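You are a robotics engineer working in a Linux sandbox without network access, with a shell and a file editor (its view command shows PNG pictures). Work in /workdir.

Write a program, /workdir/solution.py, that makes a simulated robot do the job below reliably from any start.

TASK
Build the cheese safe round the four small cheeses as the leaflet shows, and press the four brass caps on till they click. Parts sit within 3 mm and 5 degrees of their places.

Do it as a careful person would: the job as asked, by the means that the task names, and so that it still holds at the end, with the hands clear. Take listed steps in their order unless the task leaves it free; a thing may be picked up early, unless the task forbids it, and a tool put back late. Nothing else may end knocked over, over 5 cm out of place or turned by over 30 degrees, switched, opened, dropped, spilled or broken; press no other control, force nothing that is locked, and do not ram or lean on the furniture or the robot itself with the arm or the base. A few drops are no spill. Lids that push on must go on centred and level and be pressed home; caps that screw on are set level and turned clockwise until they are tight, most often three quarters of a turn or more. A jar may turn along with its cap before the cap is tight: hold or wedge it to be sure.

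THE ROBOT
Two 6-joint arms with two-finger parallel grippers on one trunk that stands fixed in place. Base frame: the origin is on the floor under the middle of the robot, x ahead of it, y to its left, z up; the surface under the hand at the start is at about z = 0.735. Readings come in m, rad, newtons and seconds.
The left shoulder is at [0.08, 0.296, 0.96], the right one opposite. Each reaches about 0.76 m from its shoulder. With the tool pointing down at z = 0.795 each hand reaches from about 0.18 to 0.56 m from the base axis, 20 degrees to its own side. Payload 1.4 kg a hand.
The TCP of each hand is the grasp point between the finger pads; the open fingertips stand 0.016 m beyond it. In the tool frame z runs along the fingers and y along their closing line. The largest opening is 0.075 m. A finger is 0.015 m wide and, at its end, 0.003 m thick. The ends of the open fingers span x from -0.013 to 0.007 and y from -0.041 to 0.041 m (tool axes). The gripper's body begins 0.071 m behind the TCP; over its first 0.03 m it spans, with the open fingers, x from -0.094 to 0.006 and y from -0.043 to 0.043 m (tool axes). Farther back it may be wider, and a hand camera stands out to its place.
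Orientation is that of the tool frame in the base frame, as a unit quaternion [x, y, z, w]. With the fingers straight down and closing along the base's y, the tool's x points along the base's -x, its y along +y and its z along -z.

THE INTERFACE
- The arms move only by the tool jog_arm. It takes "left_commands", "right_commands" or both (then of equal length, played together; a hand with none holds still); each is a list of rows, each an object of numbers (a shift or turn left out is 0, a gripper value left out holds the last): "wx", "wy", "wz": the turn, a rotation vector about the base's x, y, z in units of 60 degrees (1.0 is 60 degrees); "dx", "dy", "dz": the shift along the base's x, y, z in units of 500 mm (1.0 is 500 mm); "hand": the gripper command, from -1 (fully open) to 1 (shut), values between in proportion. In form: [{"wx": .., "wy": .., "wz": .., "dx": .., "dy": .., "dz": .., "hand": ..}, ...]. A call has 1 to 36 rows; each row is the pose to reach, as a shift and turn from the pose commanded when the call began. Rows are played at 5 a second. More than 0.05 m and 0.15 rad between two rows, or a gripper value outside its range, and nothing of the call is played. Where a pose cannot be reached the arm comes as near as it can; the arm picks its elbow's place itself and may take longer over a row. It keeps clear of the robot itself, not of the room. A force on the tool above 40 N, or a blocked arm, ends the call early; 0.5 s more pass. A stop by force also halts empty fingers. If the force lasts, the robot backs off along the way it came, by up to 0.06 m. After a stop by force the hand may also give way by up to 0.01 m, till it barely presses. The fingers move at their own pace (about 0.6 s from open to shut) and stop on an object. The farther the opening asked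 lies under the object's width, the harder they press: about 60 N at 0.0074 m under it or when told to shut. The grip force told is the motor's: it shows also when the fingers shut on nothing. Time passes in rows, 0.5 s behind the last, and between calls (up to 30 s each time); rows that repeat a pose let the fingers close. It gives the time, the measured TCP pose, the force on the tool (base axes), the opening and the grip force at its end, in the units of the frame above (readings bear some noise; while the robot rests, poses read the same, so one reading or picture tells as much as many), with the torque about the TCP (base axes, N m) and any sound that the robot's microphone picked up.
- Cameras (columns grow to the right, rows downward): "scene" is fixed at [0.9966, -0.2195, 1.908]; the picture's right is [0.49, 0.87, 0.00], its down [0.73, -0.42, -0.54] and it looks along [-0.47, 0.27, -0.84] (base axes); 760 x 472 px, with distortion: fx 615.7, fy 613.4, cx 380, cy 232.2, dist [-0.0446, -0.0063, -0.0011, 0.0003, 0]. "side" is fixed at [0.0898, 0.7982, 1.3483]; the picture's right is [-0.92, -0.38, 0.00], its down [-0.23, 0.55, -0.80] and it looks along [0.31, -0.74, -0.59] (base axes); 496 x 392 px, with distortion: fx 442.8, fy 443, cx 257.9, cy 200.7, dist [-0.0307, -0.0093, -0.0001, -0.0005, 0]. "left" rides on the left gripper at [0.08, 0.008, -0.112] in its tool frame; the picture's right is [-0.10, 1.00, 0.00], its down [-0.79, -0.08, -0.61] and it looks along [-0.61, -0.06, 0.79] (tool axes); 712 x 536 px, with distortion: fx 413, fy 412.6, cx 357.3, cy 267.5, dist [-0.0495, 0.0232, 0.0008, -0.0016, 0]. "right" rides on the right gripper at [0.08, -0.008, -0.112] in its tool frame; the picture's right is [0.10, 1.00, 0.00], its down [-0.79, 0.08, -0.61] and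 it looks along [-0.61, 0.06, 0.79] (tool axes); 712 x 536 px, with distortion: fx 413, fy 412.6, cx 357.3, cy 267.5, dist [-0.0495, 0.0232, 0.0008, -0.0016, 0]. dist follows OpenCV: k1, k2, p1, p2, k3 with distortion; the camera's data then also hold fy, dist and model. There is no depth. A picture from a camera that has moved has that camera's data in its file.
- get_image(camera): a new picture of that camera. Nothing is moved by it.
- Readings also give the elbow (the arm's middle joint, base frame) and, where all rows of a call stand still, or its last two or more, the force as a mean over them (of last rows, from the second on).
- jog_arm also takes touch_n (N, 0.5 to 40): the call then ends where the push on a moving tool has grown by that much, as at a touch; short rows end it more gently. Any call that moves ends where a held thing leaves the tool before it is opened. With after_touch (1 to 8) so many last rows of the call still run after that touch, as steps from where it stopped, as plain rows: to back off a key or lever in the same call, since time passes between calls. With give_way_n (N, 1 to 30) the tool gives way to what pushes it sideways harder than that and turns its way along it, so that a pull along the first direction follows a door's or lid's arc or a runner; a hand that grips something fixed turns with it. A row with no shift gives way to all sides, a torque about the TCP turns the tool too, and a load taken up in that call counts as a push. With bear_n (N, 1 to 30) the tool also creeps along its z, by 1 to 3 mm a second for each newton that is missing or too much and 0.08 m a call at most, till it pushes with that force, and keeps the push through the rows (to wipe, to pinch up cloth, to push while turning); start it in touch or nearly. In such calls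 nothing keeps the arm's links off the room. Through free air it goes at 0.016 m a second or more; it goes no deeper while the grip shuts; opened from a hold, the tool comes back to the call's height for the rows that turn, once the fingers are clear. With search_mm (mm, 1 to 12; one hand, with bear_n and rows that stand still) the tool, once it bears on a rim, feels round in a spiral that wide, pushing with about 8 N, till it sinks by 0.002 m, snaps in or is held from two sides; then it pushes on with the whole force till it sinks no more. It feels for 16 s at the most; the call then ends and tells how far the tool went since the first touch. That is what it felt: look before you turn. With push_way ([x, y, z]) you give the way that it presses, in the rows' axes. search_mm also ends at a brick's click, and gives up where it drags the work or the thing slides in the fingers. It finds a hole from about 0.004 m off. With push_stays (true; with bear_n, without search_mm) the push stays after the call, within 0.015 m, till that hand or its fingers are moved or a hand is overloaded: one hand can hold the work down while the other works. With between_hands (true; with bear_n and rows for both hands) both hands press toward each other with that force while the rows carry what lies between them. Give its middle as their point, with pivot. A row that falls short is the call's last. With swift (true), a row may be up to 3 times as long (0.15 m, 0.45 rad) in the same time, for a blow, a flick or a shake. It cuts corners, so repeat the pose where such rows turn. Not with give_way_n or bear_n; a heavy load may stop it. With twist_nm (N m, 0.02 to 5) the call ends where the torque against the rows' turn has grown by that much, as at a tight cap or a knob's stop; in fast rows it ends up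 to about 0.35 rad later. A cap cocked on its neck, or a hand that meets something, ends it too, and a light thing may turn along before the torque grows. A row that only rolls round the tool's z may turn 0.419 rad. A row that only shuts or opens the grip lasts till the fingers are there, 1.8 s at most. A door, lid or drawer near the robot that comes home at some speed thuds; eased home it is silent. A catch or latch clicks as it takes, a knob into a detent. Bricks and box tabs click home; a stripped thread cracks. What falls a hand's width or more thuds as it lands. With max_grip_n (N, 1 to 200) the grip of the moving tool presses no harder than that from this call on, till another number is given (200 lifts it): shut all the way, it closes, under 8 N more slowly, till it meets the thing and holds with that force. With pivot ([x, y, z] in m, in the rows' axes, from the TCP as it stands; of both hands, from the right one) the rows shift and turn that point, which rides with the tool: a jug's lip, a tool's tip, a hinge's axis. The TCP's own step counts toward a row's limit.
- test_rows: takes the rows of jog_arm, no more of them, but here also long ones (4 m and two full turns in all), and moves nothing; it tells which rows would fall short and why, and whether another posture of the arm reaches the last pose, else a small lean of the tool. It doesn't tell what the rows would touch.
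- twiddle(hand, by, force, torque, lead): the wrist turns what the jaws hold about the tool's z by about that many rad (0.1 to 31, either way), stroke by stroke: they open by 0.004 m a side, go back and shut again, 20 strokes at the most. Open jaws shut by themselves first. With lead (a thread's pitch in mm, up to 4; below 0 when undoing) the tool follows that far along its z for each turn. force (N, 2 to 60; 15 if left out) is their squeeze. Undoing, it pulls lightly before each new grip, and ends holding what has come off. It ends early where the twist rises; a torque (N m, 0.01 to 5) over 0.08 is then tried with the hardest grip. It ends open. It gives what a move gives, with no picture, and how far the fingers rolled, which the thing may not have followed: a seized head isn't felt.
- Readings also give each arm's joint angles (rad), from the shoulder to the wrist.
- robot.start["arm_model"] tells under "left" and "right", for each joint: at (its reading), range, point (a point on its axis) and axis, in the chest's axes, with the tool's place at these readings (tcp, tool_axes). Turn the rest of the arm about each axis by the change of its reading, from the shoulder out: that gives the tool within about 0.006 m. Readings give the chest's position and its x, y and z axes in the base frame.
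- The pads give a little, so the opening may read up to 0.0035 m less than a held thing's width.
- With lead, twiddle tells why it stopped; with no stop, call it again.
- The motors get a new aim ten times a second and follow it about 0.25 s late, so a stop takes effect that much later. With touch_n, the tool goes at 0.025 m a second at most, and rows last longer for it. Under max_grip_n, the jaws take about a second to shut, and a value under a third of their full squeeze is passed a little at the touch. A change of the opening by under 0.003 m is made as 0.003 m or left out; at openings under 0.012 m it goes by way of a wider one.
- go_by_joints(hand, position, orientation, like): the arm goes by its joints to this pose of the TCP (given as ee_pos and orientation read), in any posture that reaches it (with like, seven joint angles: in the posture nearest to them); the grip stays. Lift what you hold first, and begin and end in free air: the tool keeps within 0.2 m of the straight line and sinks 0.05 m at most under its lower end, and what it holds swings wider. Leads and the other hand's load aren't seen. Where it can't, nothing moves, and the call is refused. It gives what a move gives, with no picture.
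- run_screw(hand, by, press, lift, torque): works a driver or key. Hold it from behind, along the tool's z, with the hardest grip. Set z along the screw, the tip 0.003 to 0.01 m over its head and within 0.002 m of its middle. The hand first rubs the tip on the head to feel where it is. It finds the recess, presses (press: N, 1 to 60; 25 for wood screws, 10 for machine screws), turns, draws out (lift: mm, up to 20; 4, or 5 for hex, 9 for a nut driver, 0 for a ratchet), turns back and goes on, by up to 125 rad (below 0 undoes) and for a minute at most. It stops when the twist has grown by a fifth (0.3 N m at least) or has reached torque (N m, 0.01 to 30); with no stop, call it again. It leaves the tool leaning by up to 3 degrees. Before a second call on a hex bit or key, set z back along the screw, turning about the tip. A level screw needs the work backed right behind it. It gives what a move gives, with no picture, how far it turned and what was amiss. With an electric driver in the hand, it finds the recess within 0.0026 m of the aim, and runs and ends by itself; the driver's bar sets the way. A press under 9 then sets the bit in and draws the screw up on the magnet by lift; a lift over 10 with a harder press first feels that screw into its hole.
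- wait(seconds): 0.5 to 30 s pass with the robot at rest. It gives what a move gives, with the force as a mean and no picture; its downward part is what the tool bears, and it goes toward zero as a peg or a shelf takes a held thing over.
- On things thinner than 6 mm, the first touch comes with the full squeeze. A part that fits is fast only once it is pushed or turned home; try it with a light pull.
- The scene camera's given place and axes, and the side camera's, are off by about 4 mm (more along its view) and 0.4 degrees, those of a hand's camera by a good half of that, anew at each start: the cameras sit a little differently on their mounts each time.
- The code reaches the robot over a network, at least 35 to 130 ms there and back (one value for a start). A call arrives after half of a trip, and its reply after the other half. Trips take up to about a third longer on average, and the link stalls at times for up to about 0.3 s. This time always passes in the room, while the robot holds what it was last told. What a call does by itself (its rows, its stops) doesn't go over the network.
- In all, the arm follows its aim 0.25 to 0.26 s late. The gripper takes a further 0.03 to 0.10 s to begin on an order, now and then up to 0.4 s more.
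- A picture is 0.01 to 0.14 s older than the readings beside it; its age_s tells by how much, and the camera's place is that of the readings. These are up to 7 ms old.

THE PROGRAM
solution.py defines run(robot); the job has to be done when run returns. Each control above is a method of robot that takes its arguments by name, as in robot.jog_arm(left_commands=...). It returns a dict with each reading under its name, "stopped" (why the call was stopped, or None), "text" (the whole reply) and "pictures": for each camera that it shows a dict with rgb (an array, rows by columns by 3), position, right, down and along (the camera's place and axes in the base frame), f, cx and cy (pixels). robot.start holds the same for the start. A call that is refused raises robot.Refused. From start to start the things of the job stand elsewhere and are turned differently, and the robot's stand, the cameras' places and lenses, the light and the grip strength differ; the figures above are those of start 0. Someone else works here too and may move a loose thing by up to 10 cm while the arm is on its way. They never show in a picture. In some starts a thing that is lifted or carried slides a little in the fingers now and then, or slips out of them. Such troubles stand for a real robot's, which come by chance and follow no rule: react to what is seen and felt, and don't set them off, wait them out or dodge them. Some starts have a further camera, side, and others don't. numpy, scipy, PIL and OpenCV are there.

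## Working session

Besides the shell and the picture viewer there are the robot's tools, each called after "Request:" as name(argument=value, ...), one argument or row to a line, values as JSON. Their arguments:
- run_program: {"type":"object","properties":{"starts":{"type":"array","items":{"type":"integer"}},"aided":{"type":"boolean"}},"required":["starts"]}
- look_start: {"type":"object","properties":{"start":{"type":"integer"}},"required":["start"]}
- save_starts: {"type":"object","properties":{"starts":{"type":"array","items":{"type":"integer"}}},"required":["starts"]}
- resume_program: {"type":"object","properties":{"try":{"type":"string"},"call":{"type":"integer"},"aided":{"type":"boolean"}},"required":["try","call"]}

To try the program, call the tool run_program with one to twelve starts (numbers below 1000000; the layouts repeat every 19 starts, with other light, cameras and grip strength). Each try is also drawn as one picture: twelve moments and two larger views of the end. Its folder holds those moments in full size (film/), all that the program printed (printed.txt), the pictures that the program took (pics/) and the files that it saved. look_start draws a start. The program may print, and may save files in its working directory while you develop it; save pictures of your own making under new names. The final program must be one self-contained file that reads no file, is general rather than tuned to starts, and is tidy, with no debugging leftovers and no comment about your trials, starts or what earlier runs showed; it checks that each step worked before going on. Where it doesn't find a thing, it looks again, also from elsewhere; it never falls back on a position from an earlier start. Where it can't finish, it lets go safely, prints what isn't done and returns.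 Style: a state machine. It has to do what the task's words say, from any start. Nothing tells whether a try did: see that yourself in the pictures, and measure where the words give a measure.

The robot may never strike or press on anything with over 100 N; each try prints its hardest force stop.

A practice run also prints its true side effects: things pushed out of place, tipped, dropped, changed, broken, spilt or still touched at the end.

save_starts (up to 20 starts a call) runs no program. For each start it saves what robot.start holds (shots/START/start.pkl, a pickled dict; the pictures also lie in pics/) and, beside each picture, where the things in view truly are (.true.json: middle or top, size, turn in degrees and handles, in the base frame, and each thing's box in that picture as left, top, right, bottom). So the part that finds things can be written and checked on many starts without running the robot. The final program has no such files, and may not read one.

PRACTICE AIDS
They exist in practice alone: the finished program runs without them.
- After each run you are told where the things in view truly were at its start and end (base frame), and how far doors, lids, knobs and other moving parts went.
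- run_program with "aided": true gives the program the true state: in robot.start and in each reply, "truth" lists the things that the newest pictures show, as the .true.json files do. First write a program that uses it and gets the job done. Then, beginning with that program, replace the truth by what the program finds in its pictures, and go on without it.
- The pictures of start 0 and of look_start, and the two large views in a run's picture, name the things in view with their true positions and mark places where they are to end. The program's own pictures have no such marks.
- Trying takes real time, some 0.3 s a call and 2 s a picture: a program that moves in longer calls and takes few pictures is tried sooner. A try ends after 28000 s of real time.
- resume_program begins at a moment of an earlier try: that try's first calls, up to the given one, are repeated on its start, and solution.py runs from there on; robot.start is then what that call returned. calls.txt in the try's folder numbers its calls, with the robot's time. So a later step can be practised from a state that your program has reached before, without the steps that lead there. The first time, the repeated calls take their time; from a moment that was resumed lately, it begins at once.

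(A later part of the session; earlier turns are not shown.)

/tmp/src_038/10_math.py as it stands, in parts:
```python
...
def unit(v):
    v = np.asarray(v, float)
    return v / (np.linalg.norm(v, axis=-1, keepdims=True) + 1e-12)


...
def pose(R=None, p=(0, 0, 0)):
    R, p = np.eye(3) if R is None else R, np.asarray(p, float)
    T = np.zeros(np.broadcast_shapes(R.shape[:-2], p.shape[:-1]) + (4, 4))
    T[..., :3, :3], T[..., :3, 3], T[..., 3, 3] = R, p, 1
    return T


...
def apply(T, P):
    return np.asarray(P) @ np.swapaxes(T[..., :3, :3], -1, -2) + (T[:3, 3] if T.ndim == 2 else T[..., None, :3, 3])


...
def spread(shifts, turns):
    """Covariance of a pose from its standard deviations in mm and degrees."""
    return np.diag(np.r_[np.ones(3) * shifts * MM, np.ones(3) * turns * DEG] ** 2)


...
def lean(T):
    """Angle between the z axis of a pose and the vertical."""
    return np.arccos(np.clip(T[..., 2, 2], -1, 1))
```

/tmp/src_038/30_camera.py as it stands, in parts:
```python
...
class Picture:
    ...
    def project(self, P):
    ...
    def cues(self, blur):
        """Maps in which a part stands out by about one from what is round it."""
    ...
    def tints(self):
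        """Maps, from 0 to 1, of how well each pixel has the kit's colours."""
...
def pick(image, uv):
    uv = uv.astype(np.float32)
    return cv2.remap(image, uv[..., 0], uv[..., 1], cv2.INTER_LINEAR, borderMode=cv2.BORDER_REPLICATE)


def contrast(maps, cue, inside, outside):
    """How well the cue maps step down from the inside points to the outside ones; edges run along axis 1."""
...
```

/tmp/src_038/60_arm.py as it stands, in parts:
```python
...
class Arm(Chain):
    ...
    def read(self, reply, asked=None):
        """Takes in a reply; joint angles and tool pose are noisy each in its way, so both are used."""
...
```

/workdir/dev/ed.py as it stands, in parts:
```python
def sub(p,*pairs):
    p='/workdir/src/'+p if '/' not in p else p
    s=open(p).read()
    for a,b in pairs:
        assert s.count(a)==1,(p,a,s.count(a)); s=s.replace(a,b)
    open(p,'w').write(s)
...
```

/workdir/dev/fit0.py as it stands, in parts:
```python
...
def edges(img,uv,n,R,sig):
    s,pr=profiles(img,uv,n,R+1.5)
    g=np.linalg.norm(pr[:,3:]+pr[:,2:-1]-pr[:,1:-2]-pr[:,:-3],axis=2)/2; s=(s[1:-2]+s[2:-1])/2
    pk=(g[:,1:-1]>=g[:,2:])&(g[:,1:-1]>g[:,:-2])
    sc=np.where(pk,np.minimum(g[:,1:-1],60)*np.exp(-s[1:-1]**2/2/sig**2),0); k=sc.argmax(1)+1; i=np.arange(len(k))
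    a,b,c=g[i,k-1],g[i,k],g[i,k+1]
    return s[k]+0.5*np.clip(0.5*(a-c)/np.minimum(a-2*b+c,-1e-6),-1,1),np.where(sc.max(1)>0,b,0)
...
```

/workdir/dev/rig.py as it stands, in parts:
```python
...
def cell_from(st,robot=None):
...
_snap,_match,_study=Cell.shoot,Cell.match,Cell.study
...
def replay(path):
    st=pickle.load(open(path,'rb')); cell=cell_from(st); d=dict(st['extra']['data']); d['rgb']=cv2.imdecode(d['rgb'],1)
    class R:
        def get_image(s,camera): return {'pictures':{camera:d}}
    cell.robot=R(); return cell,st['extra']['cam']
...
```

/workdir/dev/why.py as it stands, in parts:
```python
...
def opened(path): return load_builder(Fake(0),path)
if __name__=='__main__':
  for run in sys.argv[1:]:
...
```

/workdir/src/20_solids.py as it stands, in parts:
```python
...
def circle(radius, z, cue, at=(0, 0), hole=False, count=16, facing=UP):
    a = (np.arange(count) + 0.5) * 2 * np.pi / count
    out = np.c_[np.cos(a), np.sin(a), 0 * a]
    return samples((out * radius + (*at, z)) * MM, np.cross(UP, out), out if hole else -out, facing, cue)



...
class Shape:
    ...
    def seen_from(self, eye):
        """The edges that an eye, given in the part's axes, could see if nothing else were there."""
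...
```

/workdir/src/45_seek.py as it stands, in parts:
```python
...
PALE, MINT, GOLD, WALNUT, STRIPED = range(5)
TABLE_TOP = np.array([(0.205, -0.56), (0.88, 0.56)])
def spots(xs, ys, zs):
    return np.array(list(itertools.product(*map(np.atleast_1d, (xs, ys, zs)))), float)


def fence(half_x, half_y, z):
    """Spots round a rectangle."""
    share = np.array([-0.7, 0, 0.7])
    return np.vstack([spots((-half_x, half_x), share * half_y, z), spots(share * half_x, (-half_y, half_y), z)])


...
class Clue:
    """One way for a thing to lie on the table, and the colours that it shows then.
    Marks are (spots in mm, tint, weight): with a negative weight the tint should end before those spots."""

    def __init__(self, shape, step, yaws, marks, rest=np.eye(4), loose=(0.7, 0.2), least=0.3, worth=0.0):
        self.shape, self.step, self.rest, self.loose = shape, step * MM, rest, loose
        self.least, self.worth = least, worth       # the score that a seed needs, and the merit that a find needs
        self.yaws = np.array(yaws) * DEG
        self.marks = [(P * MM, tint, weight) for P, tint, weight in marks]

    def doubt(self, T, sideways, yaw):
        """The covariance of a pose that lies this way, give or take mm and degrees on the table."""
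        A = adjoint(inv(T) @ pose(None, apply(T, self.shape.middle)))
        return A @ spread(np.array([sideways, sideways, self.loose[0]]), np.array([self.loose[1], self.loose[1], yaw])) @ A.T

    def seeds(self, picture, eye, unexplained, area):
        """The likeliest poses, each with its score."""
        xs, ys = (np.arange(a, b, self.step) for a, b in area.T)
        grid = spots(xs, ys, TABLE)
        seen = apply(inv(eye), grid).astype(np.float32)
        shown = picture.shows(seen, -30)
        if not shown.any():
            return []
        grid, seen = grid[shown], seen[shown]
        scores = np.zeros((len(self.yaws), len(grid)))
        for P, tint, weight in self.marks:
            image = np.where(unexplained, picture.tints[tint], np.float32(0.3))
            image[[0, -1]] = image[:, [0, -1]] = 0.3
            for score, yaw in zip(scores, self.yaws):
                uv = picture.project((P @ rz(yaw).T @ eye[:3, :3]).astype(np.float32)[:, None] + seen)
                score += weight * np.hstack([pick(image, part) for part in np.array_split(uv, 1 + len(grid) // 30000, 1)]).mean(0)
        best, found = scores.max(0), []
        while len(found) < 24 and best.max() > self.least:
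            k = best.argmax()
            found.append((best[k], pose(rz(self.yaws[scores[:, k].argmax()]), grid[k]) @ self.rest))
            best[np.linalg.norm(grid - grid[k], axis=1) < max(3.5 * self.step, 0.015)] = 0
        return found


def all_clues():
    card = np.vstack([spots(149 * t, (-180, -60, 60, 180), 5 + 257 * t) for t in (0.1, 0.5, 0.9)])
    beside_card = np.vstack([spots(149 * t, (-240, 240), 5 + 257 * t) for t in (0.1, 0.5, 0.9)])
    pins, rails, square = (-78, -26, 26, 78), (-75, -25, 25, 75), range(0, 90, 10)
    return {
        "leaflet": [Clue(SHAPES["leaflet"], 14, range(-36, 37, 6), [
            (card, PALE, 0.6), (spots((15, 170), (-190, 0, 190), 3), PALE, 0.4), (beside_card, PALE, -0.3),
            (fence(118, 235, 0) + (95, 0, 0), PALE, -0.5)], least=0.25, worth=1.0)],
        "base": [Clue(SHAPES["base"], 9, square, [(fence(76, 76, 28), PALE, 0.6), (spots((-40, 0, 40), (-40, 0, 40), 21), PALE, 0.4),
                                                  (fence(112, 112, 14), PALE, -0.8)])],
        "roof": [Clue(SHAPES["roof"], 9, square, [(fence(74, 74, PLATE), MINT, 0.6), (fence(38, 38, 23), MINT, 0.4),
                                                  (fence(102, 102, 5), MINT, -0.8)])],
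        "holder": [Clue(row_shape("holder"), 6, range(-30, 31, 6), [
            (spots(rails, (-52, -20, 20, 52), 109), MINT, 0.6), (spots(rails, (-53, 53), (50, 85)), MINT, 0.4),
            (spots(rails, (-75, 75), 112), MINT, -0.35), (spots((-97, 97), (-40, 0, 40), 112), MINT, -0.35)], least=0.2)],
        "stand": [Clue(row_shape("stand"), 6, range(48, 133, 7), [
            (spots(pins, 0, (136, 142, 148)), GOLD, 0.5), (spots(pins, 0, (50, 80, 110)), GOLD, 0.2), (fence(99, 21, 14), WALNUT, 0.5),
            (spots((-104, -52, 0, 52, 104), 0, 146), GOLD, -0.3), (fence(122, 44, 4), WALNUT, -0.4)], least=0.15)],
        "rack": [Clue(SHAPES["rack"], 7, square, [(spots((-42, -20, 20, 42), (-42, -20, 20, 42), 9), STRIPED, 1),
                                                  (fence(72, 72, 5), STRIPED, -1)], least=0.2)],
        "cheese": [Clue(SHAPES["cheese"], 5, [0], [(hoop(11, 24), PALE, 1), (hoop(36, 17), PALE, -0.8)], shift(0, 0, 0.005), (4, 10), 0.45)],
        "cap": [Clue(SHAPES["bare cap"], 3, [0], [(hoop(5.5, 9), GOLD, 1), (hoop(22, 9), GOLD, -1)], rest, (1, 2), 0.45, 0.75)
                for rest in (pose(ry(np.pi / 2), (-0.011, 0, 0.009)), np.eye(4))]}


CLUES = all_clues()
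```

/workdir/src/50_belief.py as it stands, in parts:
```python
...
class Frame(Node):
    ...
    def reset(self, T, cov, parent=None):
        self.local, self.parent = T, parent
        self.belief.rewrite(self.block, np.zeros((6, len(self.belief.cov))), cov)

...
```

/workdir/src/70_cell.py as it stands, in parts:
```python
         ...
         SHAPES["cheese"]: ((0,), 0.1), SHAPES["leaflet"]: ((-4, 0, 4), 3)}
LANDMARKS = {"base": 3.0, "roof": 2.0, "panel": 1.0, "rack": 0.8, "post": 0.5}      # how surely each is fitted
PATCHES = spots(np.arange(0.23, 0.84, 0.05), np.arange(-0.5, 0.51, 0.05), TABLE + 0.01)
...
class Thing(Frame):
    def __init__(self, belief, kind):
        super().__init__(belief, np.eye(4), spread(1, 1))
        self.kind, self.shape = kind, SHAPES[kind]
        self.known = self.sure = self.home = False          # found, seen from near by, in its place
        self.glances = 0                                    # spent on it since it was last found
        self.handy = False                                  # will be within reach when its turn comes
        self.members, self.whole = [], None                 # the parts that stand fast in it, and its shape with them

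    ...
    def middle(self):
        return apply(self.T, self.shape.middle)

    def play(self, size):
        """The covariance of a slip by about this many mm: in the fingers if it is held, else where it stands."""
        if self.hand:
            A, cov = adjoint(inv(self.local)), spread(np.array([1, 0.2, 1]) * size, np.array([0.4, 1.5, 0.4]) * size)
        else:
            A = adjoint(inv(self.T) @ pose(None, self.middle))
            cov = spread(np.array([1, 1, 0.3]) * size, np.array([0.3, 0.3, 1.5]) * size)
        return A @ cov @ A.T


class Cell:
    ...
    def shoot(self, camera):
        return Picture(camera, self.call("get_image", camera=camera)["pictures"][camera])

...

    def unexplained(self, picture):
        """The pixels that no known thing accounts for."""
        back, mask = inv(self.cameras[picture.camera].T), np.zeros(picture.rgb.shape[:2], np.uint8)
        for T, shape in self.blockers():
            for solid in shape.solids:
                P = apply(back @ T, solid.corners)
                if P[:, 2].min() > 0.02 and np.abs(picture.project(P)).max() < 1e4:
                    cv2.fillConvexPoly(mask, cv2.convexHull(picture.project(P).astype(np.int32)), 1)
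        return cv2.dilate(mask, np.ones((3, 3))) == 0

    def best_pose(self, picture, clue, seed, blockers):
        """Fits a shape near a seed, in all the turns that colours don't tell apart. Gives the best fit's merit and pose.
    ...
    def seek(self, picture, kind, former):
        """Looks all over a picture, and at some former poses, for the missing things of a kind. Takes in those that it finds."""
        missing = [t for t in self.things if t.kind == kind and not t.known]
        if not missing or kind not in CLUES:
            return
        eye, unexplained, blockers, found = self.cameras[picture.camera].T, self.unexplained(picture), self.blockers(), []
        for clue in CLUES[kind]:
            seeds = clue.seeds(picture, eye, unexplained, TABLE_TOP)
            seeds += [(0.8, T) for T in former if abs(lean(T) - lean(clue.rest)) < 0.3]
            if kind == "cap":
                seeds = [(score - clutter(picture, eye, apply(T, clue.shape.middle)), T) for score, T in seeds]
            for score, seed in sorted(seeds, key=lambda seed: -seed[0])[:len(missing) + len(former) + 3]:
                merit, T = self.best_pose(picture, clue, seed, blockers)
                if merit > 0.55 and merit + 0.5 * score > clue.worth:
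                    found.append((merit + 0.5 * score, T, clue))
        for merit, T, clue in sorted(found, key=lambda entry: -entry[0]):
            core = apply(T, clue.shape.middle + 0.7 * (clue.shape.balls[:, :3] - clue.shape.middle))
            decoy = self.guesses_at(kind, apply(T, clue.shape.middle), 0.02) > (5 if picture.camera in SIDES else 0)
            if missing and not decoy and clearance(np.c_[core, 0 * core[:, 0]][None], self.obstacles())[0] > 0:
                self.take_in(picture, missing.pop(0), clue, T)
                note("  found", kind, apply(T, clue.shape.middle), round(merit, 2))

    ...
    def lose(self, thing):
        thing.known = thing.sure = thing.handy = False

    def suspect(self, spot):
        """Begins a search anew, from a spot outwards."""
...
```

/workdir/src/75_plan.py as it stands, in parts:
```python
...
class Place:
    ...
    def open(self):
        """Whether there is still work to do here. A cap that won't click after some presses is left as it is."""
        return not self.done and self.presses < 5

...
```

```bash
cd /workdir && cat dev/rig.py dev/batch.py dev/t.py dev/ed.py; cat dev/droptest.py; wc -l dev/fake.py
```

```text
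# development rig: loads the sources, adds logging, state files and truth helpers
exec(open('/workdir/dev/load.py').read()); exec(open('/workdir/dev/truth.py').read())
import copy
U=np.array([1e3]*3+[1/DEG]*3)
np.set_printoptions(precision=2,suppress=True,linewidth=220)
_log=open('log.txt','w') if '/runs/' in os.getcwd() or not os.getcwd().endswith('workdir') else sys.stdout
CALLS=[0]
def log(*a): print('[%d]'%CALLS[0],*a,file=_log,flush=True)
class Counted:
    def __init__(s,r,n=0): s.r=r; s.start=r.start; s.Refused=r.Refused; CALLS[0]=n; s.last=r.start
    def __getattr__(s,k):
        f=getattr(s.r,k)
        def g(**kw):
            out=f(**kw); CALLS[0]+=1; s.last=out; return out
        return g
def add_thing(cell,k,T,cov):
    th=next(t for t in cell.things if t.kind==k and not t.known); th.reset(T,cov); th.known=th.sure=True; cell.chart(); return th
def seed_from_truth(cell):
    for t in cell.robot.start['truth']:
        k,T=true_pose(t)
        if k:
            tilt=0.05 if k in('base','roof','rack') else 1.0 if t['tilt']==0 else 12
            A=adjoint(shift(0,0,.013*(k=='cheese')))
            add_thing(cell,k,T,A@spread(np.array([.5,.5,.3]),np.array([tilt,tilt,.01 if k in('cheese','cap') else .5]))@A.T)
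ALLSHAPES=[v for k,v in SHAPES.items() if k!='bare cap']+[c.shape for v in CLUES.values() for c in v]
def state_of(cell):
    nodes=cell.belief.nodes; S=[]
    for n in nodes:
        d={k:(('node',nodes.index(v)) if any(v is m for m in nodes) else v) for k,v in n.__dict__.items() if k not in('belief','cell','shape','reply','members','whole')}
        if hasattr(n,'members'): d['members']=[nodes.index(m) for m in n.members]
        if hasattr(n,'shape'): d['shape']=ALLSHAPES.index(n.shape)
        S.append((type(n).__name__,d))
    return dict(cov=cell.belief.cov,nodes=S,cameras={k:nodes.index(v) for k,v in cell.cameras.items()},things=[nodes.index(t) for t in cell.things],call=CALLS[0],more={k:v for k,v in cell.__dict__.items() if k in('dropped','unseen','last_loss','snaps','ground')})
def cell_from(st,robot=None):
    cell=Cell.__new__(Cell); cell.robot=robot; cell.belief=B=Belief(); cell.rng=np.random.default_rng(0); B.cov=st['cov'].copy()
    B.nodes=[globals()[c].__new__(globals()[c]) for c,d in st['nodes']]
    for n,(c,d) in zip(B.nodes,st['nodes']):
        n.belief=B
        for k,v in d.items(): setattr(n,k,B.nodes[v[1]] if isinstance(v,tuple) and len(v)==2 and isinstance(v[0],str) and v[0]=='node' else v.copy() if isinstance(v,np.ndarray) else v)
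        if c=='Arm': n.cell=cell
        if c=='Thing': n.handy=d.get('handy',False); n.shape=ALLSHAPES[n.shape]
    for n in B.nodes:
        if isinstance(n,Thing): n.glances=getattr(n,'glances',0); M=[B.nodes[i] for i in getattr(n,'members',[])]; n.members=[]; n.whole=None; M and n.carry(M)
        if isinstance(n,Arm) and not hasattr(n,'sent'): n.sent=n.aim
    cell.last_loss=PATCHES.mean(0); cell.snaps=0; cell.dropped=[]; cell.watched=[]; cell.ground=0.16+3*np.maximum(CHART[...,0]-.6,0)
    cell.arms={n.side:n for n in B.nodes if isinstance(n,Arm)}; cell.left,cell.right=cell.arms['left'],cell.arms['right']
    cell.cameras={k:B.nodes[i] for k,i in st['cameras'].items()}; cell.things=[B.nodes[i] for i in st['things']]
    cell.__dict__.update(copy.deepcopy(st['more'])); cell.imagined=[]; cell.chart(); lenses(cell)
    return cell
def save(cell,name,**extra): pickle.dump(dict(state_of(cell),extra=extra),open(name,'wb'))
def name_of(cell,t): return '%s%d'%(t.kind,[u for u in cell.things if u.kind==t.kind].index(t))
_snap,_match,_study=Cell.shoot,Cell.match,Cell.study
FITS=[]
def snap(cell,cam):
    reply=cell.call('get_image',camera=cam); data=reply['pictures'][cam]; cell.pic=Picture(cam,data); cell.truth=reply.get('truth')
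    if _log is not sys.stdout: save(cell,'s%04d.pkl'%CALLS[0],cam=cam,truth=cell.truth,data={k:(cv2.imencode('.png',v)[1] if k=='rgb' else v) for k,v in data.items()})
    return cell.pic
def match(cell,pic,t,more=()):
    f=_match(cell,pic,t,more); FITS.append((t,f,pose_step(inv(cell.belief.relative(cell.cameras[pic.camera],t)[0])@f.T)*U)); return f
def study(cell,pic,*wanted):
    FITS.clear(); t0=time.process_time(); seen=_study(cell,pic,*wanted); cam=pic.camera
    log('look',cam,'%.1fs'%(time.process_time()-t0),' | '.join('%s%s n%d s%.2f x%.0f d%.1f,%.1f,%.1f r%.1f'%('' if seen.get(t) else '!',name_of(cell,t),f.count,f.share,f.surprise,*d[:3],np.linalg.norm(d[3:])) for t,f,d in FITS))
    im=cv2.resize(pic.rgb.astype(np.uint8),None,fx=1.5,fy=1.5,interpolation=cv2.INTER_CUBIC)
    for t,f in {t:f for t,f,d in FITS}.items(): drawfit(pic,f,im,1.5)
    cell.overlay=im
    if _log is not sys.stdout: cv2.imwrite('l%04d.jpg'%CALLS[0],im[:,:,::-1])
    return seen
Cell.shoot=Cell.snap=snap; Cell.match,Cell.study=match,study
def replay(path):
    st=pickle.load(open(path,'rb')); cell=cell_from(st); d=dict(st['extra']['data']); d['rgb']=cv2.imdecode(d['rgb'],1)
    class R:
        def get_image(s,camera): return {'pictures':{camera:d}}
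    cell.robot=R(); return cell,st['extra']['cam']
def resume(robot,path):
    st=pickle.load(open(glob.glob('/workdir/runs/'+path)[0],'rb')); return cell_from(st,Counted(robot,st['call'])),st['extra']
note=log
def lenses(cell):
    st=pickle.load(open('/workdir/shots/0/start.pkl','rb')); cell.lenses={k:Picture(k,v) for k,v in st['pictures'].items()}
def save_builder(b,state):
    cell=b.cell; ix=lambda t: None if t is None else cell.things.index(t); P=sum(b.steps,[]) if b.steps else []
    d={k:v for k,v in b.__dict__.items() if k not in('cell','steps','move','arm','thing','how','glances','resume')}
    H=lambda h:[k for k in HANDLING if HANDLING[k] is h][0]
    m=None if not b.move else {k:(v.side if k=='arm' else ix(v) if k=='thing' else H(v) if k=='how' else (P.index(v) if v in P else ('slot',ix(v.carrier.thing),v.local) if isinstance(v,Slot) else v and v.poses) if k=='place' else v) for k,v in b.move.__dict__.items()}
    save(cell,'b%04d.pkl'%CALLS[0],state=state.__name__,placed=[ix(p.thing) for p in P],done=[p.done for p in P],presses=[p.presses for p in P],resume=b.resume.__name__,now=(b.arm and b.arm.side,ix(b.thing),b.how and H(b.how)),move=m,rest=d)
def load_builder(robot,path):
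    cell,ex=resume(robot,path); b=Builder(cell); b.__dict__.update(ex['rest']); b.steps=places(cell.known('base')[0]) if ex['placed'] else []; P=sum(b.steps or [],[])
    for p,i in zip(P,ex['placed']): p.thing=None if i is None else cell.things[i]
    for p,d in zip(P,ex.get('done',[])): p.done=d
    for p,d in zip(P,ex.get('presses',[])): p.presses=d
    if 'done' not in ex:
        for p in P:
            if p.thing: p.fill(p.thing,min(p.seats(),key=lambda T:apart(T,p.thing.T)[1]))
    b.resume=getattr(b,ex.get('resume','choose'))
    if ex['move']:
        b.move=m=Move.__new__(Move); m.__dict__.update(ex['move']); m.arm=b.arm=cell.arms[m.arm]; m.thing=b.thing=cell.things[m.thing]
        m.place=P[m.place] if isinstance(m.place,int) else None if m.place is None else Slot(cell.things[m.place[1]],m.place[2]) if isinstance(m.place,tuple) else Station(m.place); m.how=b.how=HANDLING[m.how]
    if ex.get('now') and ex['now'][0]: b.arm,b.thing,b.how=cell.arms[ex['now'][0]],cell.things[ex['now'][1]],HANDLING[ex['now'][2]]
    return b,getattr(b,ex['state'])
def describe(b):
    m=b.move; a=["move",b.thing.kind,b.arm.side,round(m.cost,1),b.thing.T[:3,3],type(m.place).__name__,"tilt",round(lean(b.thing.T@m.grip@pose(DOWN))/DEG)]
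    return a+([round(lean(b.seat()@m.hold@pose(DOWN))/DEG),b.seat()[:3,3],m.grip[:3,3]/MM,m.short] if m.place else ['STROKE',m.way*1e3,'bank',np.arcsin((b.thing.T@m.grip)[2,1])/DEG])
def true_error(b):
    "error of the estimated part against its carrier, in the seat's axes (aided runs)"
    tr=getattr(b.cell,'truth',None); t=b.thing; base=b.cell.known('base')[0]
    if not tr: return ''
    B=[u for u in tr if 'base' in u['name']]; M=[u for u in tr if t.kind in u['name']]
    if not B or not M: return ''
    Bt=true_pose(B[0])[1]; Bt=min(Bt@about_z(4),key=lambda T:apart(T,base.T)[1]); E=Bt@inv(base.T)@t.T; u=min(M,key=lambda u:np.linalg.norm(u['centre']-E[:3,3]))
    d=(apply(E,(0,0,u['size'][2]/2))-u['centre'])@(Bt@inv(base.T)@b.seat())[:3,:3]/MM
    if np.linalg.norm(d)>40: return ''
    return 'ERR %.1f %.1f %.1f yaw %.1f tilt %.1f/%.1f'%(*d,wrap(heading(E[:3,0])-u['yaw']*DEG,np.pi/2)/DEG*(t.kind not in('cheese','cap')),lean(E)/DEG,u['tilt'])
def drive(b,state,stop=lambda b,s:False,most=8,steps=MOST_STEPS):
    for _ in range(steps):
        save_builder(b,state); log('==',state.__name__)
        if stop(b,state): return
        try: state=state()
        except Trouble as e:
            log('TROUBLE',e); print('T',CALLS[0],str(e)[:60]); b.mishaps+=1; b.retries+=1; state=b.recover
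        b.weary=b.mishaps>=most
        if state is None or b.weary and not (b.arm and b.arm.held) or b.mishaps>most+8: break
    log('== end'); b.finish()
def compare(cell,n):
    D=layout(n%19); out=[]; B=cell.known('base')
    for k,c in KIT.items():
        K=cell.known(k)
        if len(K)<c: out.append('MISS %s x%d'%(k,c-len(K)))
        out+=['UNSURE '+k for t in K if not t.sure]
        for T in D.get(k,[]):
            if not K: continue
            m=SHAPES[k].middle; t=min(K,key=lambda t:np.linalg.norm(apply(t.T,m)-apply(T,m))); d=apply(t.T,m)-apply(T,m)
            if B: d-=(B[0].T[:3,3]-D['base'][0][:3,3])*[1,1,0]
            e=np.linalg.norm(d)*1000
            a=np.degrees(np.arccos(np.clip(t.T[:3,2]@T[:3,2],-1,1))) if k=='cap' else abs(lean(t.T)/DEG-[u['tilt'] for u in things_of(n%19) if 'cheese' in u['name'] and np.linalg.norm(u['centre']-apply(T,m))<.005][0]) if k=='cheese' else abs(wrap(heading(t.T[:3,0])-heading(T[:3,0]),np.pi if k in('rack','panel') else np.pi/2))/DEG
            if e>5 or a>(8 if k in('cap','cheese') else 2): out.append('%s e%.0f a%.0f'%(k,e,a))
    return out
def which(cell):
    B=cell.known('base')[0].T[:2,3]; R=cell.known('roof')[0].T[:2,3]
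    return min(range(19),key=lambda n:np.linalg.norm(layout(n)['base'][0][:2,3]-B)+np.linalg.norm(layout(n)['roof'][0][:2,3]-R))
_call=Cell.call
def spy(cell,control,**kw):
    r=_call(cell,control,**kw); cell.last_truth=r.get('truth')
    if r.get('heard'): log('HEARD',r['heard'])
    return r
Cell.call=spy
exec(open('/workdir/dev/rig.py').read())
def run(robot):
    t0=time.process_time(); cell=Cell(Counted(robot)); b=Builder(cell); drive(b,b.begin,most=14); print(CALLS[0],'calls',round(time.process_time()-t0),'s cpu')
exec(open('/workdir/dev/rig.py').read()); exec(open('/workdir/dev/fake.py').read()); save=lambda *a,**k:0
n=int(sys.argv[1]); cell,F=staged(n); b=Builder(cell); b.steps=places(cell.known('base')[0]); b.yard=yard(*cell.known('base','roof','rack')); F.width=lambda k:b.how.width
for t in cell.known('cap'):
    if t.middle[1]>.45: t.known=False
import inspect
F.heard=lambda:'snap' if any(f.function=='clinch' and f.frame.f_locals.get('force')==22 for f in inspect.stack(0)) else None
Place.suits=lambda p,o:True
LOADS.update({k:0 for k in LOADS})
Cell.study=lambda cell,cam,*w:{t:True for t in w}
def scan(cell,pic):
    t=b.thing
    if not t.known and t.kind=='cap': t.local=pose(rz(heading(t.T[:3,2])),(*t.T[:2,3],TABLE))@LYING_CAP
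    t.known=t.sure=True; cell.unseen[:]=False
Cell.scan=scan
if len(sys.argv)<3: note=lambda *a:log(*a) if a[0]=='move' else 0; _l=log; log=lambda *a:0 if a[0]=='==' else _l(*a)
_path=Arm.path_to
def path_to(arm,goal,margin=.022):
    r=_path(arm,goal,margin)
    if not r: print('nopath',CALLS[0],arm.side,margin); pickle.dump(dict(state_of(cell),extra=dict(side=arm.side,goal=goal)),open('/tmp/noway%d.pkl'%n,'wb'))
    return r
Arm.path_to=path_to
t0=time.time(); drive(b,b.choose,most=4); print(time.time()-t0,F.rows,CALLS)
def sub(p,*pairs):
    p='/workdir/src/'+p if '/' not in p else p
    s=open(p).read()
    for a,b in pairs:
        assert s.count(a)==1,(p,a,s.count(a)); s=s.replace(a,b)
    open(p,'w').write(s)
def block(p,a,b,new):
    p='/workdir/src/'+p if '/' not in p else p
    s=open(p).read(); i=s.index(a); j=len(s) if b is None else s.index(b,i+1); open(p,'w').write(s[:i]+new+s[j:])
exec(open('/workdir/dev/rig.py').read())
def run(robot):
    cell=Cell(Counted(robot)); b=Builder(cell); rng=np.random.default_rng(int(abs(robot.start['left_ee_pos'][0]*1e6+robot.start['pictures']['scene']['f']*100)))
    class Stop(Exception): pass
    def until(state,name):
        for _ in range(60):
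            if state.__name__==name: return True
            log('==',state.__name__)
            try: state=state()
            except Trouble as e: log('TROUBLE',e); b.retries+=1; state=b.recover
            if state is None or state.__name__=='choose' and name!='choose': return False
    until(b.begin,'choose')
    for kind in (('post','panel'),('panel','post'))[rng.integers(2)]:
        place=b.steps[2 if kind=='post' else 3][rng.integers(4)]; m=Move(cell,b.loose(kind),place,whim=1.0)
        if not np.isfinite(m.cost): continue
        b.move,b.arm,b.thing,b.how=m,m.arm,m.thing,m.how; b.resume=b.choose
        if not until(b.reach,'carry'): continue
        arm=b.arm; play=arm.play
        def dropping(aims,**kw):
            k=int(len(aims)*rng.uniform(.05,.75))+1; play(aims[:k]); log('DROP',kind,b.thing.middle); play(aims[k:k+2] or aims[-1:],b.how.width+.012)
        goal=arm.above(b.tool_at(place.entry),HOVER); arm.play=dropping
        try: arm.travel(goal)
        except Trouble as e: log(e)
        del arm.play
        arm.opening=0.0; save_builder(b,b.recover); n=CALLS[0]; b.recover()
        for a in cell.arms.values():
            with contextlib.suppress(Trouble): a.rest()
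        for name in cell.lenses:
            if name not in SIDES: cell.look(name)
            if name=='scene': tr=cell.truth or []
        odd=[u for u in tr if kind in u['name'] and u['tilt']>3]
        print(kind,'call',n,'from',cell.last_loss.round(3),[(u['centre'],u['tilt'],u['yaw']) for u in odd])
        for u in odd[:1]:
            for a in (cell.left,cell.right,cell.left):
                V=cell.vantages(a,np.array(u['centre']),(.3,.36))
                for q in V[rng.permutation(len(V))][:4]:
                    try: a.travel(q); cell.look(a.side); break
                    except Trouble: pass
50 dev/fake.py
```

```bash
cd /workdir && for f in runs/0[23]*/log.txt; do awk -v f=$f '/ move /{m=$3; n++} /== /{s=$3} /TROUBLE/ && /(left|slip|leav|gone|lost its|no longer)/{print f, n, m, s, substr($0,1,110)}' $f; done | grep -v 039_ | head -30; ls runs | wc -l; df -h /workdir | tail -1
```

```text
runs/022_start1/log.txt 5 cheese carry [164] TROUBLE stopped on the way: left hand out of reach, approached as far as the arm can
runs/022_start1/log.txt 5 cheese carry [170] TROUBLE stopped on the way: left hand out of reach, approached as far as the arm can
runs/022_start10/log.txt 12 panel grasp [409] TROUBLE stopped on the way: stopped in row 7 (left hand): the held thing left the tool; the commanded po
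runs/023_start2/log.txt 3 cheese carry [128] TROUBLE stopped in row 8 (left hand): the held thing left the tool; the commanded pose is now the measur
runs/026_start22/log.txt 14 roof grasp [490] TROUBLE stopped in row 6 (right hand): the held thing left the tool; the commanded pose is now the measu
runs/026_start27/log.txt 16 cap carry [733] TROUBLE left hand out of reach, approached as far as the arm can
runs/035_start40/log.txt 2 rack carry [44] TROUBLE stopped in row 5 (right hand): the held thing left the tool; the commanded pose is now the measur
runs/038_start69/log.txt 6 cheese grasp [168] TROUBLE stopped in row 7 (left hand): the held thing left the tool; the commanded pose is now the measur
runs/038_start71/log.txt 13 panel carry [422] TROUBLE stopped in row 4 (left hand): the held thing left the tool; the commanded pose is now the measur
runs/038_start75/log.txt 4 cheese grasp [144] TROUBLE stopped in row 7 (left hand): the held thing left the tool; the commanded pose is now the measur
87
/dev/vda        252G   28G   54G  34% /
```

```bash
cd /workdir && for s in 102 103 104 105 106 107; do echo == $s; grep -E "DROP|look" runs/039_start$s/log.txt | awk '{printf "%s %s %s; ", $1,$2,$3}' | sed 's/look //g'; echo; done; cat dev/truth.py | head -30
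```

```text
== 102
[0] scene; [0] side; [0] left; [0] right; [5] scene; [6] side; [8] left; [10] right; [12] right; [14] right; [17] left; [19] left; [23] left; [24] DROP post; [30] scene; [31] side; [34] left; [36] left; [40] left; [41] DROP panel; [46] scene; [47] side; 
== 103
[0] scene; [0] side; [0] left; [0] right; [5] scene; [6] side; [8] left; [10] right; [12] right; [14] right; [16] right; [19] left; [21] left; [25] left; [26] DROP post; [32] scene; [33] side; [35] left; [37] right; [39] left; [43] right; [45] right; [51] right; [52] DROP panel; [58] scene; [59] side; [61] left; [63] right; [66] left; 
== 104
[0] scene; [0] side; [0] left; [0] right; [4] scene; [5] side; [8] left; [10] right; [12] right; [14] right; [16] right; [18] left; [20] left; [22] left; [24] left; [26] left; [28] left; [30] left; [32] left; [34] left; [36] left; [38] left; [40] left; [42] left; [44] left; [46] left; [48] left; [50] left; [52] right; [55] left; [57] left; [61] left; [62] DROP post; [68] scene; [69] side; [71] left; [73] right; [75] left; [79] left; [81] left; [86] left; [87] DROP panel; [91] scene; [92] side; [94] left; [96] right; [98] left; 
== 105
[0] scene; [0] side; [0] left; [0] right; [4] scene; [5] side; [8] left; [10] right; [12] left; [14] right; [16] left; [18] left; [20] left; [22] left; [24] left; [26] right; [29] left; [31] left; [35] left; [36] DROP panel; [41] scene; [42] side; [44] left; [46] right; [48] left; [51] left; [53] left; [57] left; [58] DROP post; [64] scene; [65] side; [67] left; [69] right; [71] left; 
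== 106
[0] scene; [0] side; [0] left; [0] right; [5] scene; [6] side; [8] left; [10] right; [12] left; [14] right; [17] left; [19] left; [23] left; [24] DROP post; [30] scene; [31] side; [33] left; [35] right; [37] left; [40] left; [42] left; [46] left; [47] DROP panel; [52] scene; [53] side; [55] left; [57] right; [59] left; 
== 107
[0] scene; [0] side; [0] left; [0] right; [5] scene; [6] side; [8] left; [10] right; [12] left; [14] right; [16] right; [18] right; [21] left; [23] left; [27] left; [28] DROP panel; [34] scene; [35] side; [37] left; [39] right; [41] left; [44] left; [46] left; [51] left; [52] DROP post; [58] scene; [59] side; [61] left; [63] right; [65] left; 
def things_of(s):
    out=[]
    for f in sorted(glob.glob(f'/workdir/shots/{s}/pics/*.true.json')):
        for t in json.load(open(f))['things']:
            if not any(t['name']==u['name'] and t['centre']==u['centre'] for u in out): out.append(t)
    return out
def true_pose(t):
    k=[k for k in ('base','roof','panel','rack','post','cheese','cap') if k in t['name']]
    if not k: return None,None
    k=k[0]; h=t['size'][2]/2
    R=rz(np.radians(t['yaw']))@ry(np.radians(t['tilt']) if (t['tilt']>60 or k=='cap') else 0)
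    return k,pose(R,t['centre'])@shift(0,0,-h)
def layout(s):
    D={k:[] for k in SHAPES}
    for t in things_of(s):
        k,T=true_pose(t)
        if k: D[k].append(T)
    return D
```

```bash
cd /workdir && cat > /tmp/e1.py <<'EOF'
exec(open('dev/ed.py').read())
sub('45_seek.py',
('''    Marks are (spots in mm, tint, weight): with a negative weight the tint should end before those spots."""

''','''    Marks are (spots in mm, tint, weight): with a negative weight the tint should end before those spots."""

    foreign = ()            # the kinds of things that don't show its colours, so that it is sought in front of them too

'''),
('''    def seeds(self, picture, eye, unexplained, area):
        """The likeliest poses, each with its score."""
        xs, ys = (np.arange(a, b, self.step) for a, b in area.T)
''','''    def seeds(self, picture, eye, unexplained, rng):
        """The likeliest poses, each with its score."""
        xs, ys = (np.arange(a, b, self.step) for a, b in TABLE_TOP.T)
'''),
('''def all_clues():''','''class Fallen(Clue):
    """A post or a panel that has fallen, and may lie or lean in any way. Its anchors are spots on it that have the tint."""

    def __init__(self, shape, anchors, tint, width, foreign):
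        super().__init__(shape, 6, (), (), loose=(6, 6), worth=0.8)
        self.anchors, self.tint, self.width, self.foreign = anchors * MM, tint, width * MM, ("base", "stand", "holder", *foreign)
        self.corners = box(*np.c_[shape.low, shape.high] / MM).corners

    def scores(self, picture, T, unexplained, width):
        """For poses in the camera's axes: how well the tint shows at the anchors, and the edges all round."""
        def at(P):
            return picture.project(apply(T, P).astype(np.float32))

        E, free = self.shape.edges[::3], np.pad(unexplained[1:-1, 1:-1], 1).astype(np.float32)
        front = np.einsum("nek,ek->ne", unit(inv(T)[:, None, :3, 3] - E[:, AT]), E[:, FACING]) > 0.2 * E[:, FACING].any(1) - 0.1
        outside, inside = (at(E[:, AT] + side * width * E[:, INWARD]) for side in (-1, 1))
        step = contrast(picture.cues(1.5), E[:, CUE].astype(int), inside, outside) * pick(free, inside)
        return (step * front).sum(1) / (front.sum(1) + 1) + 0.5 * pick(picture.tints[self.tint] * free, at(self.anchors)).mean(1)

    def seeds(self, picture, eye, unexplained, rng, count=120000):
        """Lays it at random so that an anchor falls on a pixel of its tint, and breeds the best of these poses."""
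        uv = np.argwhere(unexplained & (picture.tints[self.tint] > 0.6))[:, ::-1]
        if len(uv) < 10:
            return []
        rays = (picture.rays(uv) @ eye[:3, :3].T)[rng.integers(len(uv), size=count)]
        R = Rotation.from_quat(rng.normal(size=(count, 4))).as_matrix()
        anchors = np.einsum("nij,nj->ni", R, self.anchors[rng.integers(len(self.anchors), size=count)])
        heights = TABLE + rng.exponential(0.02, count) + anchors[:, 2] - (R[:, 2] @ self.corners.T).min(1)
        P = eye[:3, 3] + rays * ((heights - eye[2, 3]) / np.minimum(rays[:, 2], -0.01))[:, None]
        T = pose(R, P - anchors)[np.all((P[:, :2] > TABLE_TOP[0]) & (P[:, :2] < TABLE_TOP[1]), 1)]
        if not len(T):
            return []
        for size in (2, 1.5, 1, 0.7, 0.5, 0):
            width = self.width * max(1, size)
            score = np.hstack([self.scores(picture, inv(eye) @ part, unexplained, width) for part in np.array_split(T, 1 + len(T) // 8000)])
            score -= 30 * np.maximum(TABLE - 0.004 - apply(T, self.corners)[..., 2].min(1), 0)
            middles, best = apply(T, self.shape.middle[None])[:, 0], []
            while len(best) < 100 * size + 6 and score.max() > -1:
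                k = score.argmax()
                best.append((score[k], T[k]))
                score[(np.linalg.norm(middles - middles[k], axis=1) < 0.006) & (np.abs(T[:, :3, 2] @ T[k, :3, 2]) > 0.99)] = -1
            if not best:
                break
            T = np.repeat([T for _, T in best], 60, 0) @ pose(None, self.shape.middle)
            d = rng.normal(size=(len(T), 6)) * size * (np.arange(len(T)) % 60 > 0)[:, None]
            T = T @ pose(Rotation.from_rotvec(d[:, 3:] * 4 * DEG).as_matrix(), d[:, :3] * 2 * MM) @ pose(None, -self.shape.middle)
        return [seed for seed in best if seed[0] > self.least]


def all_clues():'''),
('''                for rest in (pose(ry(np.pi / 2), (-0.011, 0, 0.009)), np.eye(4))]}''',
'''                for rest in (pose(ry(np.pi / 2), (-0.011, 0, 0.009)), np.eye(4))],
        "post": [Fallen(SHAPES["post"], spots(0, 0, (130, 136, 142)), GOLD, 2.5, ("panel", "roof", "cheese"))],
        "panel": [Fallen(SHAPES["panel"], fence(53, 48, 0)[:, [0, 2, 1]] + (0, 0, 54.5), MINT, 3, ("post", "rack", "cheese", "cap"))]}'''))
sub('70_cell.py',
('''        self.members, self.whole = [], None ''','''        self.haunts = []                                    # poses that a post or panel may have, once it has got away
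        self.members, self.whole = [], None '''),
('''            cov = spread(np.array([1, 1, 0.3]) * size, np.array([0.3, 0.3, 1.5]) * size)
''','''            cov = spread(size, size) if self.haunts else spread(np.array([1, 1, 0.3]) * size, np.array([0.3, 0.3, 1.5]) * size)
'''),
('''    def unexplained(self, picture):
        """The pixels that no known thing accounts for."""
''','''    def unexplained(self, picture, but=()):
        """The pixels that no known thing accounts for, but for things of some kinds."""
'''),
('''        for T, shape in self.blockers():
            for solid in shape.solids:
''','''        for T, shape in self.blockers():
            for solid in (shape.painted if but else None) or shape.solids if shape not in map(SHAPES.get, but) else ():
'''),
('''        missing = [t for t in self.things if t.kind == kind and not t.known]
        if not missing or kind not in CLUES:
            return
        eye, unexplained, blockers, found = self.cameras[picture.camera].T, self.unexplained(picture), self.blockers(), []
        for clue in CLUES[kind]:
            seeds = clue.seeds(picture, eye, unexplained, TABLE_TOP)
            seeds += [(0.8, T) for T in former if abs(lean(T) - lean(clue.rest)) < 0.3]
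''','''        missing = [t for t in self.things if t.kind == kind and not t.known and (t.haunts or kind not in FALLEN)]
        eye, blockers, found = self.cameras[picture.camera].T, self.blockers(), []
        former = former + [T for t in missing for T in t.haunts]
        for clue in CLUES[kind] if missing else ():
            seeds = clue.seeds(picture, eye, self.unexplained(picture, clue.foreign), self.rng)
            seeds += [(0.8, T) for T in former if kind in FALLEN or abs(lean(T) - lean(clue.rest)) < 0.3]
'''),
('''        thing.known = thing.sure = thing.handy = False
''','''        thing.known = thing.sure = thing.handy = False
        thing.haunts = [thing.T, *thing.haunts[-2:]] if thing.kind in FALLEN else []
'''),
('''LANDMARKS = ''','''FALLEN = ("post", "panel")          # these are found in their stand and holder, and only sought when they have got away
LANDMARKS = '''))
sub('/workdir/dev/rig.py',("n.glances=getattr(n,'glances',0);","n.glances=getattr(n,'glances',0); n.haunts=getattr(n,'haunts',[]);"))
EOF
python3 /tmp/e1.py
cat > dev/fall.py <<'EOF'
exec(open('/workdir/dev/rig.py').read())
CASES=[(102,'post',[30,31]),(102,'panel',[46,47]),(103,'post',[32,33,35,37,39]),(103,'panel',[58,59,61,63,66]),(104,'post',[68,69,71,73,75]),(104,'panel',[91,92,94,96,98]),
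 (105,'panel',[41,42,44,46,48]),(105,'post',[64,65,67,69,71]),(106,'post',[30,31,33,35,37]),(107,'panel',[34,35,37,39,41]),(107,'post',[58,59,61,63,65])]
def load(s,n,kind):
    p=f'runs/039_start{s}/s{n:04d}.pkl'; cell,cam=replay(p); st=pickle.load(open(p,'rb')); pic=cell.shoot(cam); _study(cell,pic)
    return cell,pic,st['extra']['truth']
if __name__=='__main__':
  note=lambda *a:0; tiles=[]
  for s,kind,ns in CASES:
    if len(sys.argv)>1 and sys.argv[1] not in (kind,str(s)): continue
    tr=pickle.load(open(f'runs/039_start{s}/s{ns[0]:04d}.pkl','rb'))['extra']['truth']; U_=[u for u in tr if kind in u['name']]
    u=max(U_,key=lambda u:(u['tilt']>8,abs(u['centre'][2]-np.median([v['centre'][2] for v in U_])))); out=[]
    for n in ns:
        cell,pic,_=load(s,n,kind); miss=[t for t in cell.things if t.kind==kind and not t.known]
        if not miss: out.append('(known)'); continue
        th=miss[0]; th.haunts=[th.T]; t0=time.process_time(); M=[]
        _bp=cell.best_pose
        def bp(*a): r=_bp(*a); M.append(r[0]); return r
        cell.best_pose=bp
        cell.seek(pic,kind,[]); dt=time.process_time()-t0
        out.append('%s:%s m%.2f %.0fs'%(pic.camera[:2],'e%.0f a%.0f%s'%(np.linalg.norm(th.middle-u['centre'])*1e3,min(abs(lean(th.T)/DEG-u['tilt']),abs(180-lean(th.T)/DEG-u['tilt'])),'S'*th.sure) if th.known else '-',max(M,default=0),dt))
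    print(s,kind,u['tilt'],' | '.join(out),flush=True)
EOF
(OMP_NUM_THREADS=1 python3 dev/fall.py post > /tmp/fp.txt 2>&1 &  OMP_NUM_THREADS=1 python3 dev/fall.py panel > /tmp/fq.txt 2>&1; wait); cat /tmp/fp.txt /tmp/fq.txt
```

```text
102 post 0 (known) | (known)
103 post 49 (known) | (known) | (known) | (known) | (known)
104 post 35 (known) | (known) | (known) | (known) | (known)
105 post 91 (known) | (known) | (known) | (known) | (known)
106 post 91 (known) | (known) | (known) | (known) | (known)
107 post 91 (known) | (known) | (known) | (known) | (known)
102 panel 0 (known) | (known)
103 panel 24 (known) | (known) | (known) | (known) | (known)
104 panel 75 sc:- m0.49 4s | si:e67 a13 m0.64 4s | le:e4 a0S m0.85 4s | ri:- m0.42 4s | le:e4 a1S m0.83 4s
105 panel 94 sc:- m0.55 2s | si:e84 a32 m0.71 4s | le:e52 a36 m0.58 4s | ri:- m0.68 4s | le:e60 a47 m0.59 4s
107 panel 28 (known) | (known) | (known) | (known) | (known)
```

```bash
cd /workdir && python3 - <<'EOF'
exec(open('dev/ed.py').read())
sub('/workdir/dev/fall.py',("pic=cell.shoot(cam); _study(cell,pic)","""pic=cell.shoot(cam)
    bs=[f for f in sorted(glob.glob(f'runs/039_start{s}/b*.pkl')) if int(f[-8:-4])<n]; b=pickle.load(open(bs[-1],'rb')); k=b['extra']['now'][1]
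    th=cell.things[k]; th.known=th.sure=False; th.reset(cell_from(b).things[k].T,spread(1,1)); _study(cell,pic)"""))
EOF
(OMP_NUM_THREADS=1 python3 dev/fall.py post > /tmp/fp.txt 2>&1 &  OMP_NUM_THREADS=1 python3 dev/fall.py panel > /tmp/fq.txt 2>&1; wait); cat /tmp/fp.txt /tmp/fq.txt
```

```text
102 post 0 sc:e82 a55 m0.99 1s | si:e872 a27 m0.99 2s
103 post 49 sc:e31 a1 m0.99 1s | si:e315 a22 m0.90 1s | le:e693 a32 m0.99 3s | ri:e289 a31 m0.86 1s | le:- m0.95 3s
104 post 35 sc:e406 a3 m0.99 2s | si:e444 a5 m0.99 2s | le:e287 a6S m0.91 2s | ri:- m0.63 2s | le:e167 a22S m0.93 3s
105 post 91 sc:e225 a50 m0.96 2s | si:e53 a44 m0.99 1s | le:e385 a27 m0.99 3s | ri:e284 a0 m0.83 2s | le:e46 a26S m0.94 3s
106 post 91 sc:e173 a43 m0.98 1s | si:e803 a57 m0.99 2s | le:e48 a38S m0.99 1s | ri:e136 a10 m0.99 2s | le:e185 a26 m0.99 2s
107 post 91 sc:e128 a35 m1.00 1s | si:e257 a50 m0.75 3s | le:- m0.53 3s | ri:e56 a14S m0.87 3s | le:e553 a7 m0.99 4s
102 panel 0 sc:- m0.00 3s | si:- m0.00 1s
103 panel 24 sc:- m0.00 1s | si:- m0.00 3s | le:e38 a25 m0.65 4s | ri:- m0.00 3s | le:e13 a4S m0.99 4s
104 panel 75 sc:- m0.49 3s | si:e67 a13 m0.64 3s | le:e4 a0S m0.85 4s | ri:- m0.42 4s | le:e4 a1S m0.83 4s
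105 panel 94 sc:- m0.55 3s | si:e84 a32 m0.71 4s | le:e52 a36 m0.58 4s | ri:- m0.68 3s | le:e60 a47 m0.59 4s
107 panel 28 sc:- m0.00 1s | si:- m0.00 4s | le:- m0.33 4s | ri:- m0.30 4s | le:- m0.00 5s
```

```bash
cd /workdir && cat > dev/fallv.py <<'EOF'
exec(open('/workdir/dev/fall.py').read().replace("__name__=='__main__'","0"))
note=lambda *a:0; tiles=[]
for a in sys.argv[1:]:
    s,n=map(int,a.split(':')); kind=[k for S,k,ns in CASES if S==s and n in ns][0]
    cell,pic,tr=load(s,n,kind); clue=CLUES[kind][0]; eye=cell.cameras[pic.camera].T; un=cell.unexplained(pic,clue.foreign)
    im=(pic.rgb*(0.55+0.45*un[...,None])).astype(np.uint8); im[un&(pic.tints[clue.tint]>.6)]=(255,0,255) if kind=='post' else im[un&(pic.tints[clue.tint]>.6)]
    seeds=clue.seeds(pic,eye,un,cell.rng)
    for k,(sc,T) in enumerate(seeds[:3]):
        m,T2=cell.best_pose(pic,clue,T,cell.blockers()); print(a,'%.2f m%.2f'%(sc,m),apply(T2,clue.shape.middle),round(lean(T2)/DEG))
        for p in pic.project(apply(inv(eye)@T2,clue.shape.seen_from((inv(T2)@eye)[:3,3])[:,AT])): cv2.circle(im,tuple(int(v) for v in np.clip(p,-9,999)),1,[(255,0,0),(0,0,255),(255,255,0)][k],-1)
    tiles.append(cv2.resize(im,(712,536)))
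while len(tiles)%2: tiles.append(0*tiles[0])
cv2.imwrite('v/a.png',np.vstack([np.hstack(tiles[i:i+2]) for i in range(0,len(tiles),2)])[...,::-1])
EOF
OMP_NUM_THREADS=1 python3 dev/fallv.py 103:35 104:71 105:71 106:33
```

```text
103:35 1.45 m0.99 [ 0.34 -0.29  0.83] 100
103:35 1.45 m0.99 [ 0.34 -0.39  0.81] 104
103:35 1.44 m0.99 [ 0.34 -0.38  0.83] 99
104:71 1.44 m0.91 [0.52 0.34 0.81] 151
104:71 1.42 m0.00 [0.51 0.34 0.82] 149
104:71 1.42 m0.89 [0.51 0.28 0.88] 152
105:71 1.45 m0.82 [0.45 0.33 0.78] 116
105:71 1.45 m0.94 [0.45 0.34 0.79] 119
105:71 1.43 m0.00 [0.44 0.33 0.79] 120
106:33 1.29 m0.99 [0.55 0.38 0.8 ] 130
106:33 1.28 m0.47 [0.73 0.52 0.81] 64
106:33 1.28 m0.55 [0.54 0.38 0.8 ] 45
```

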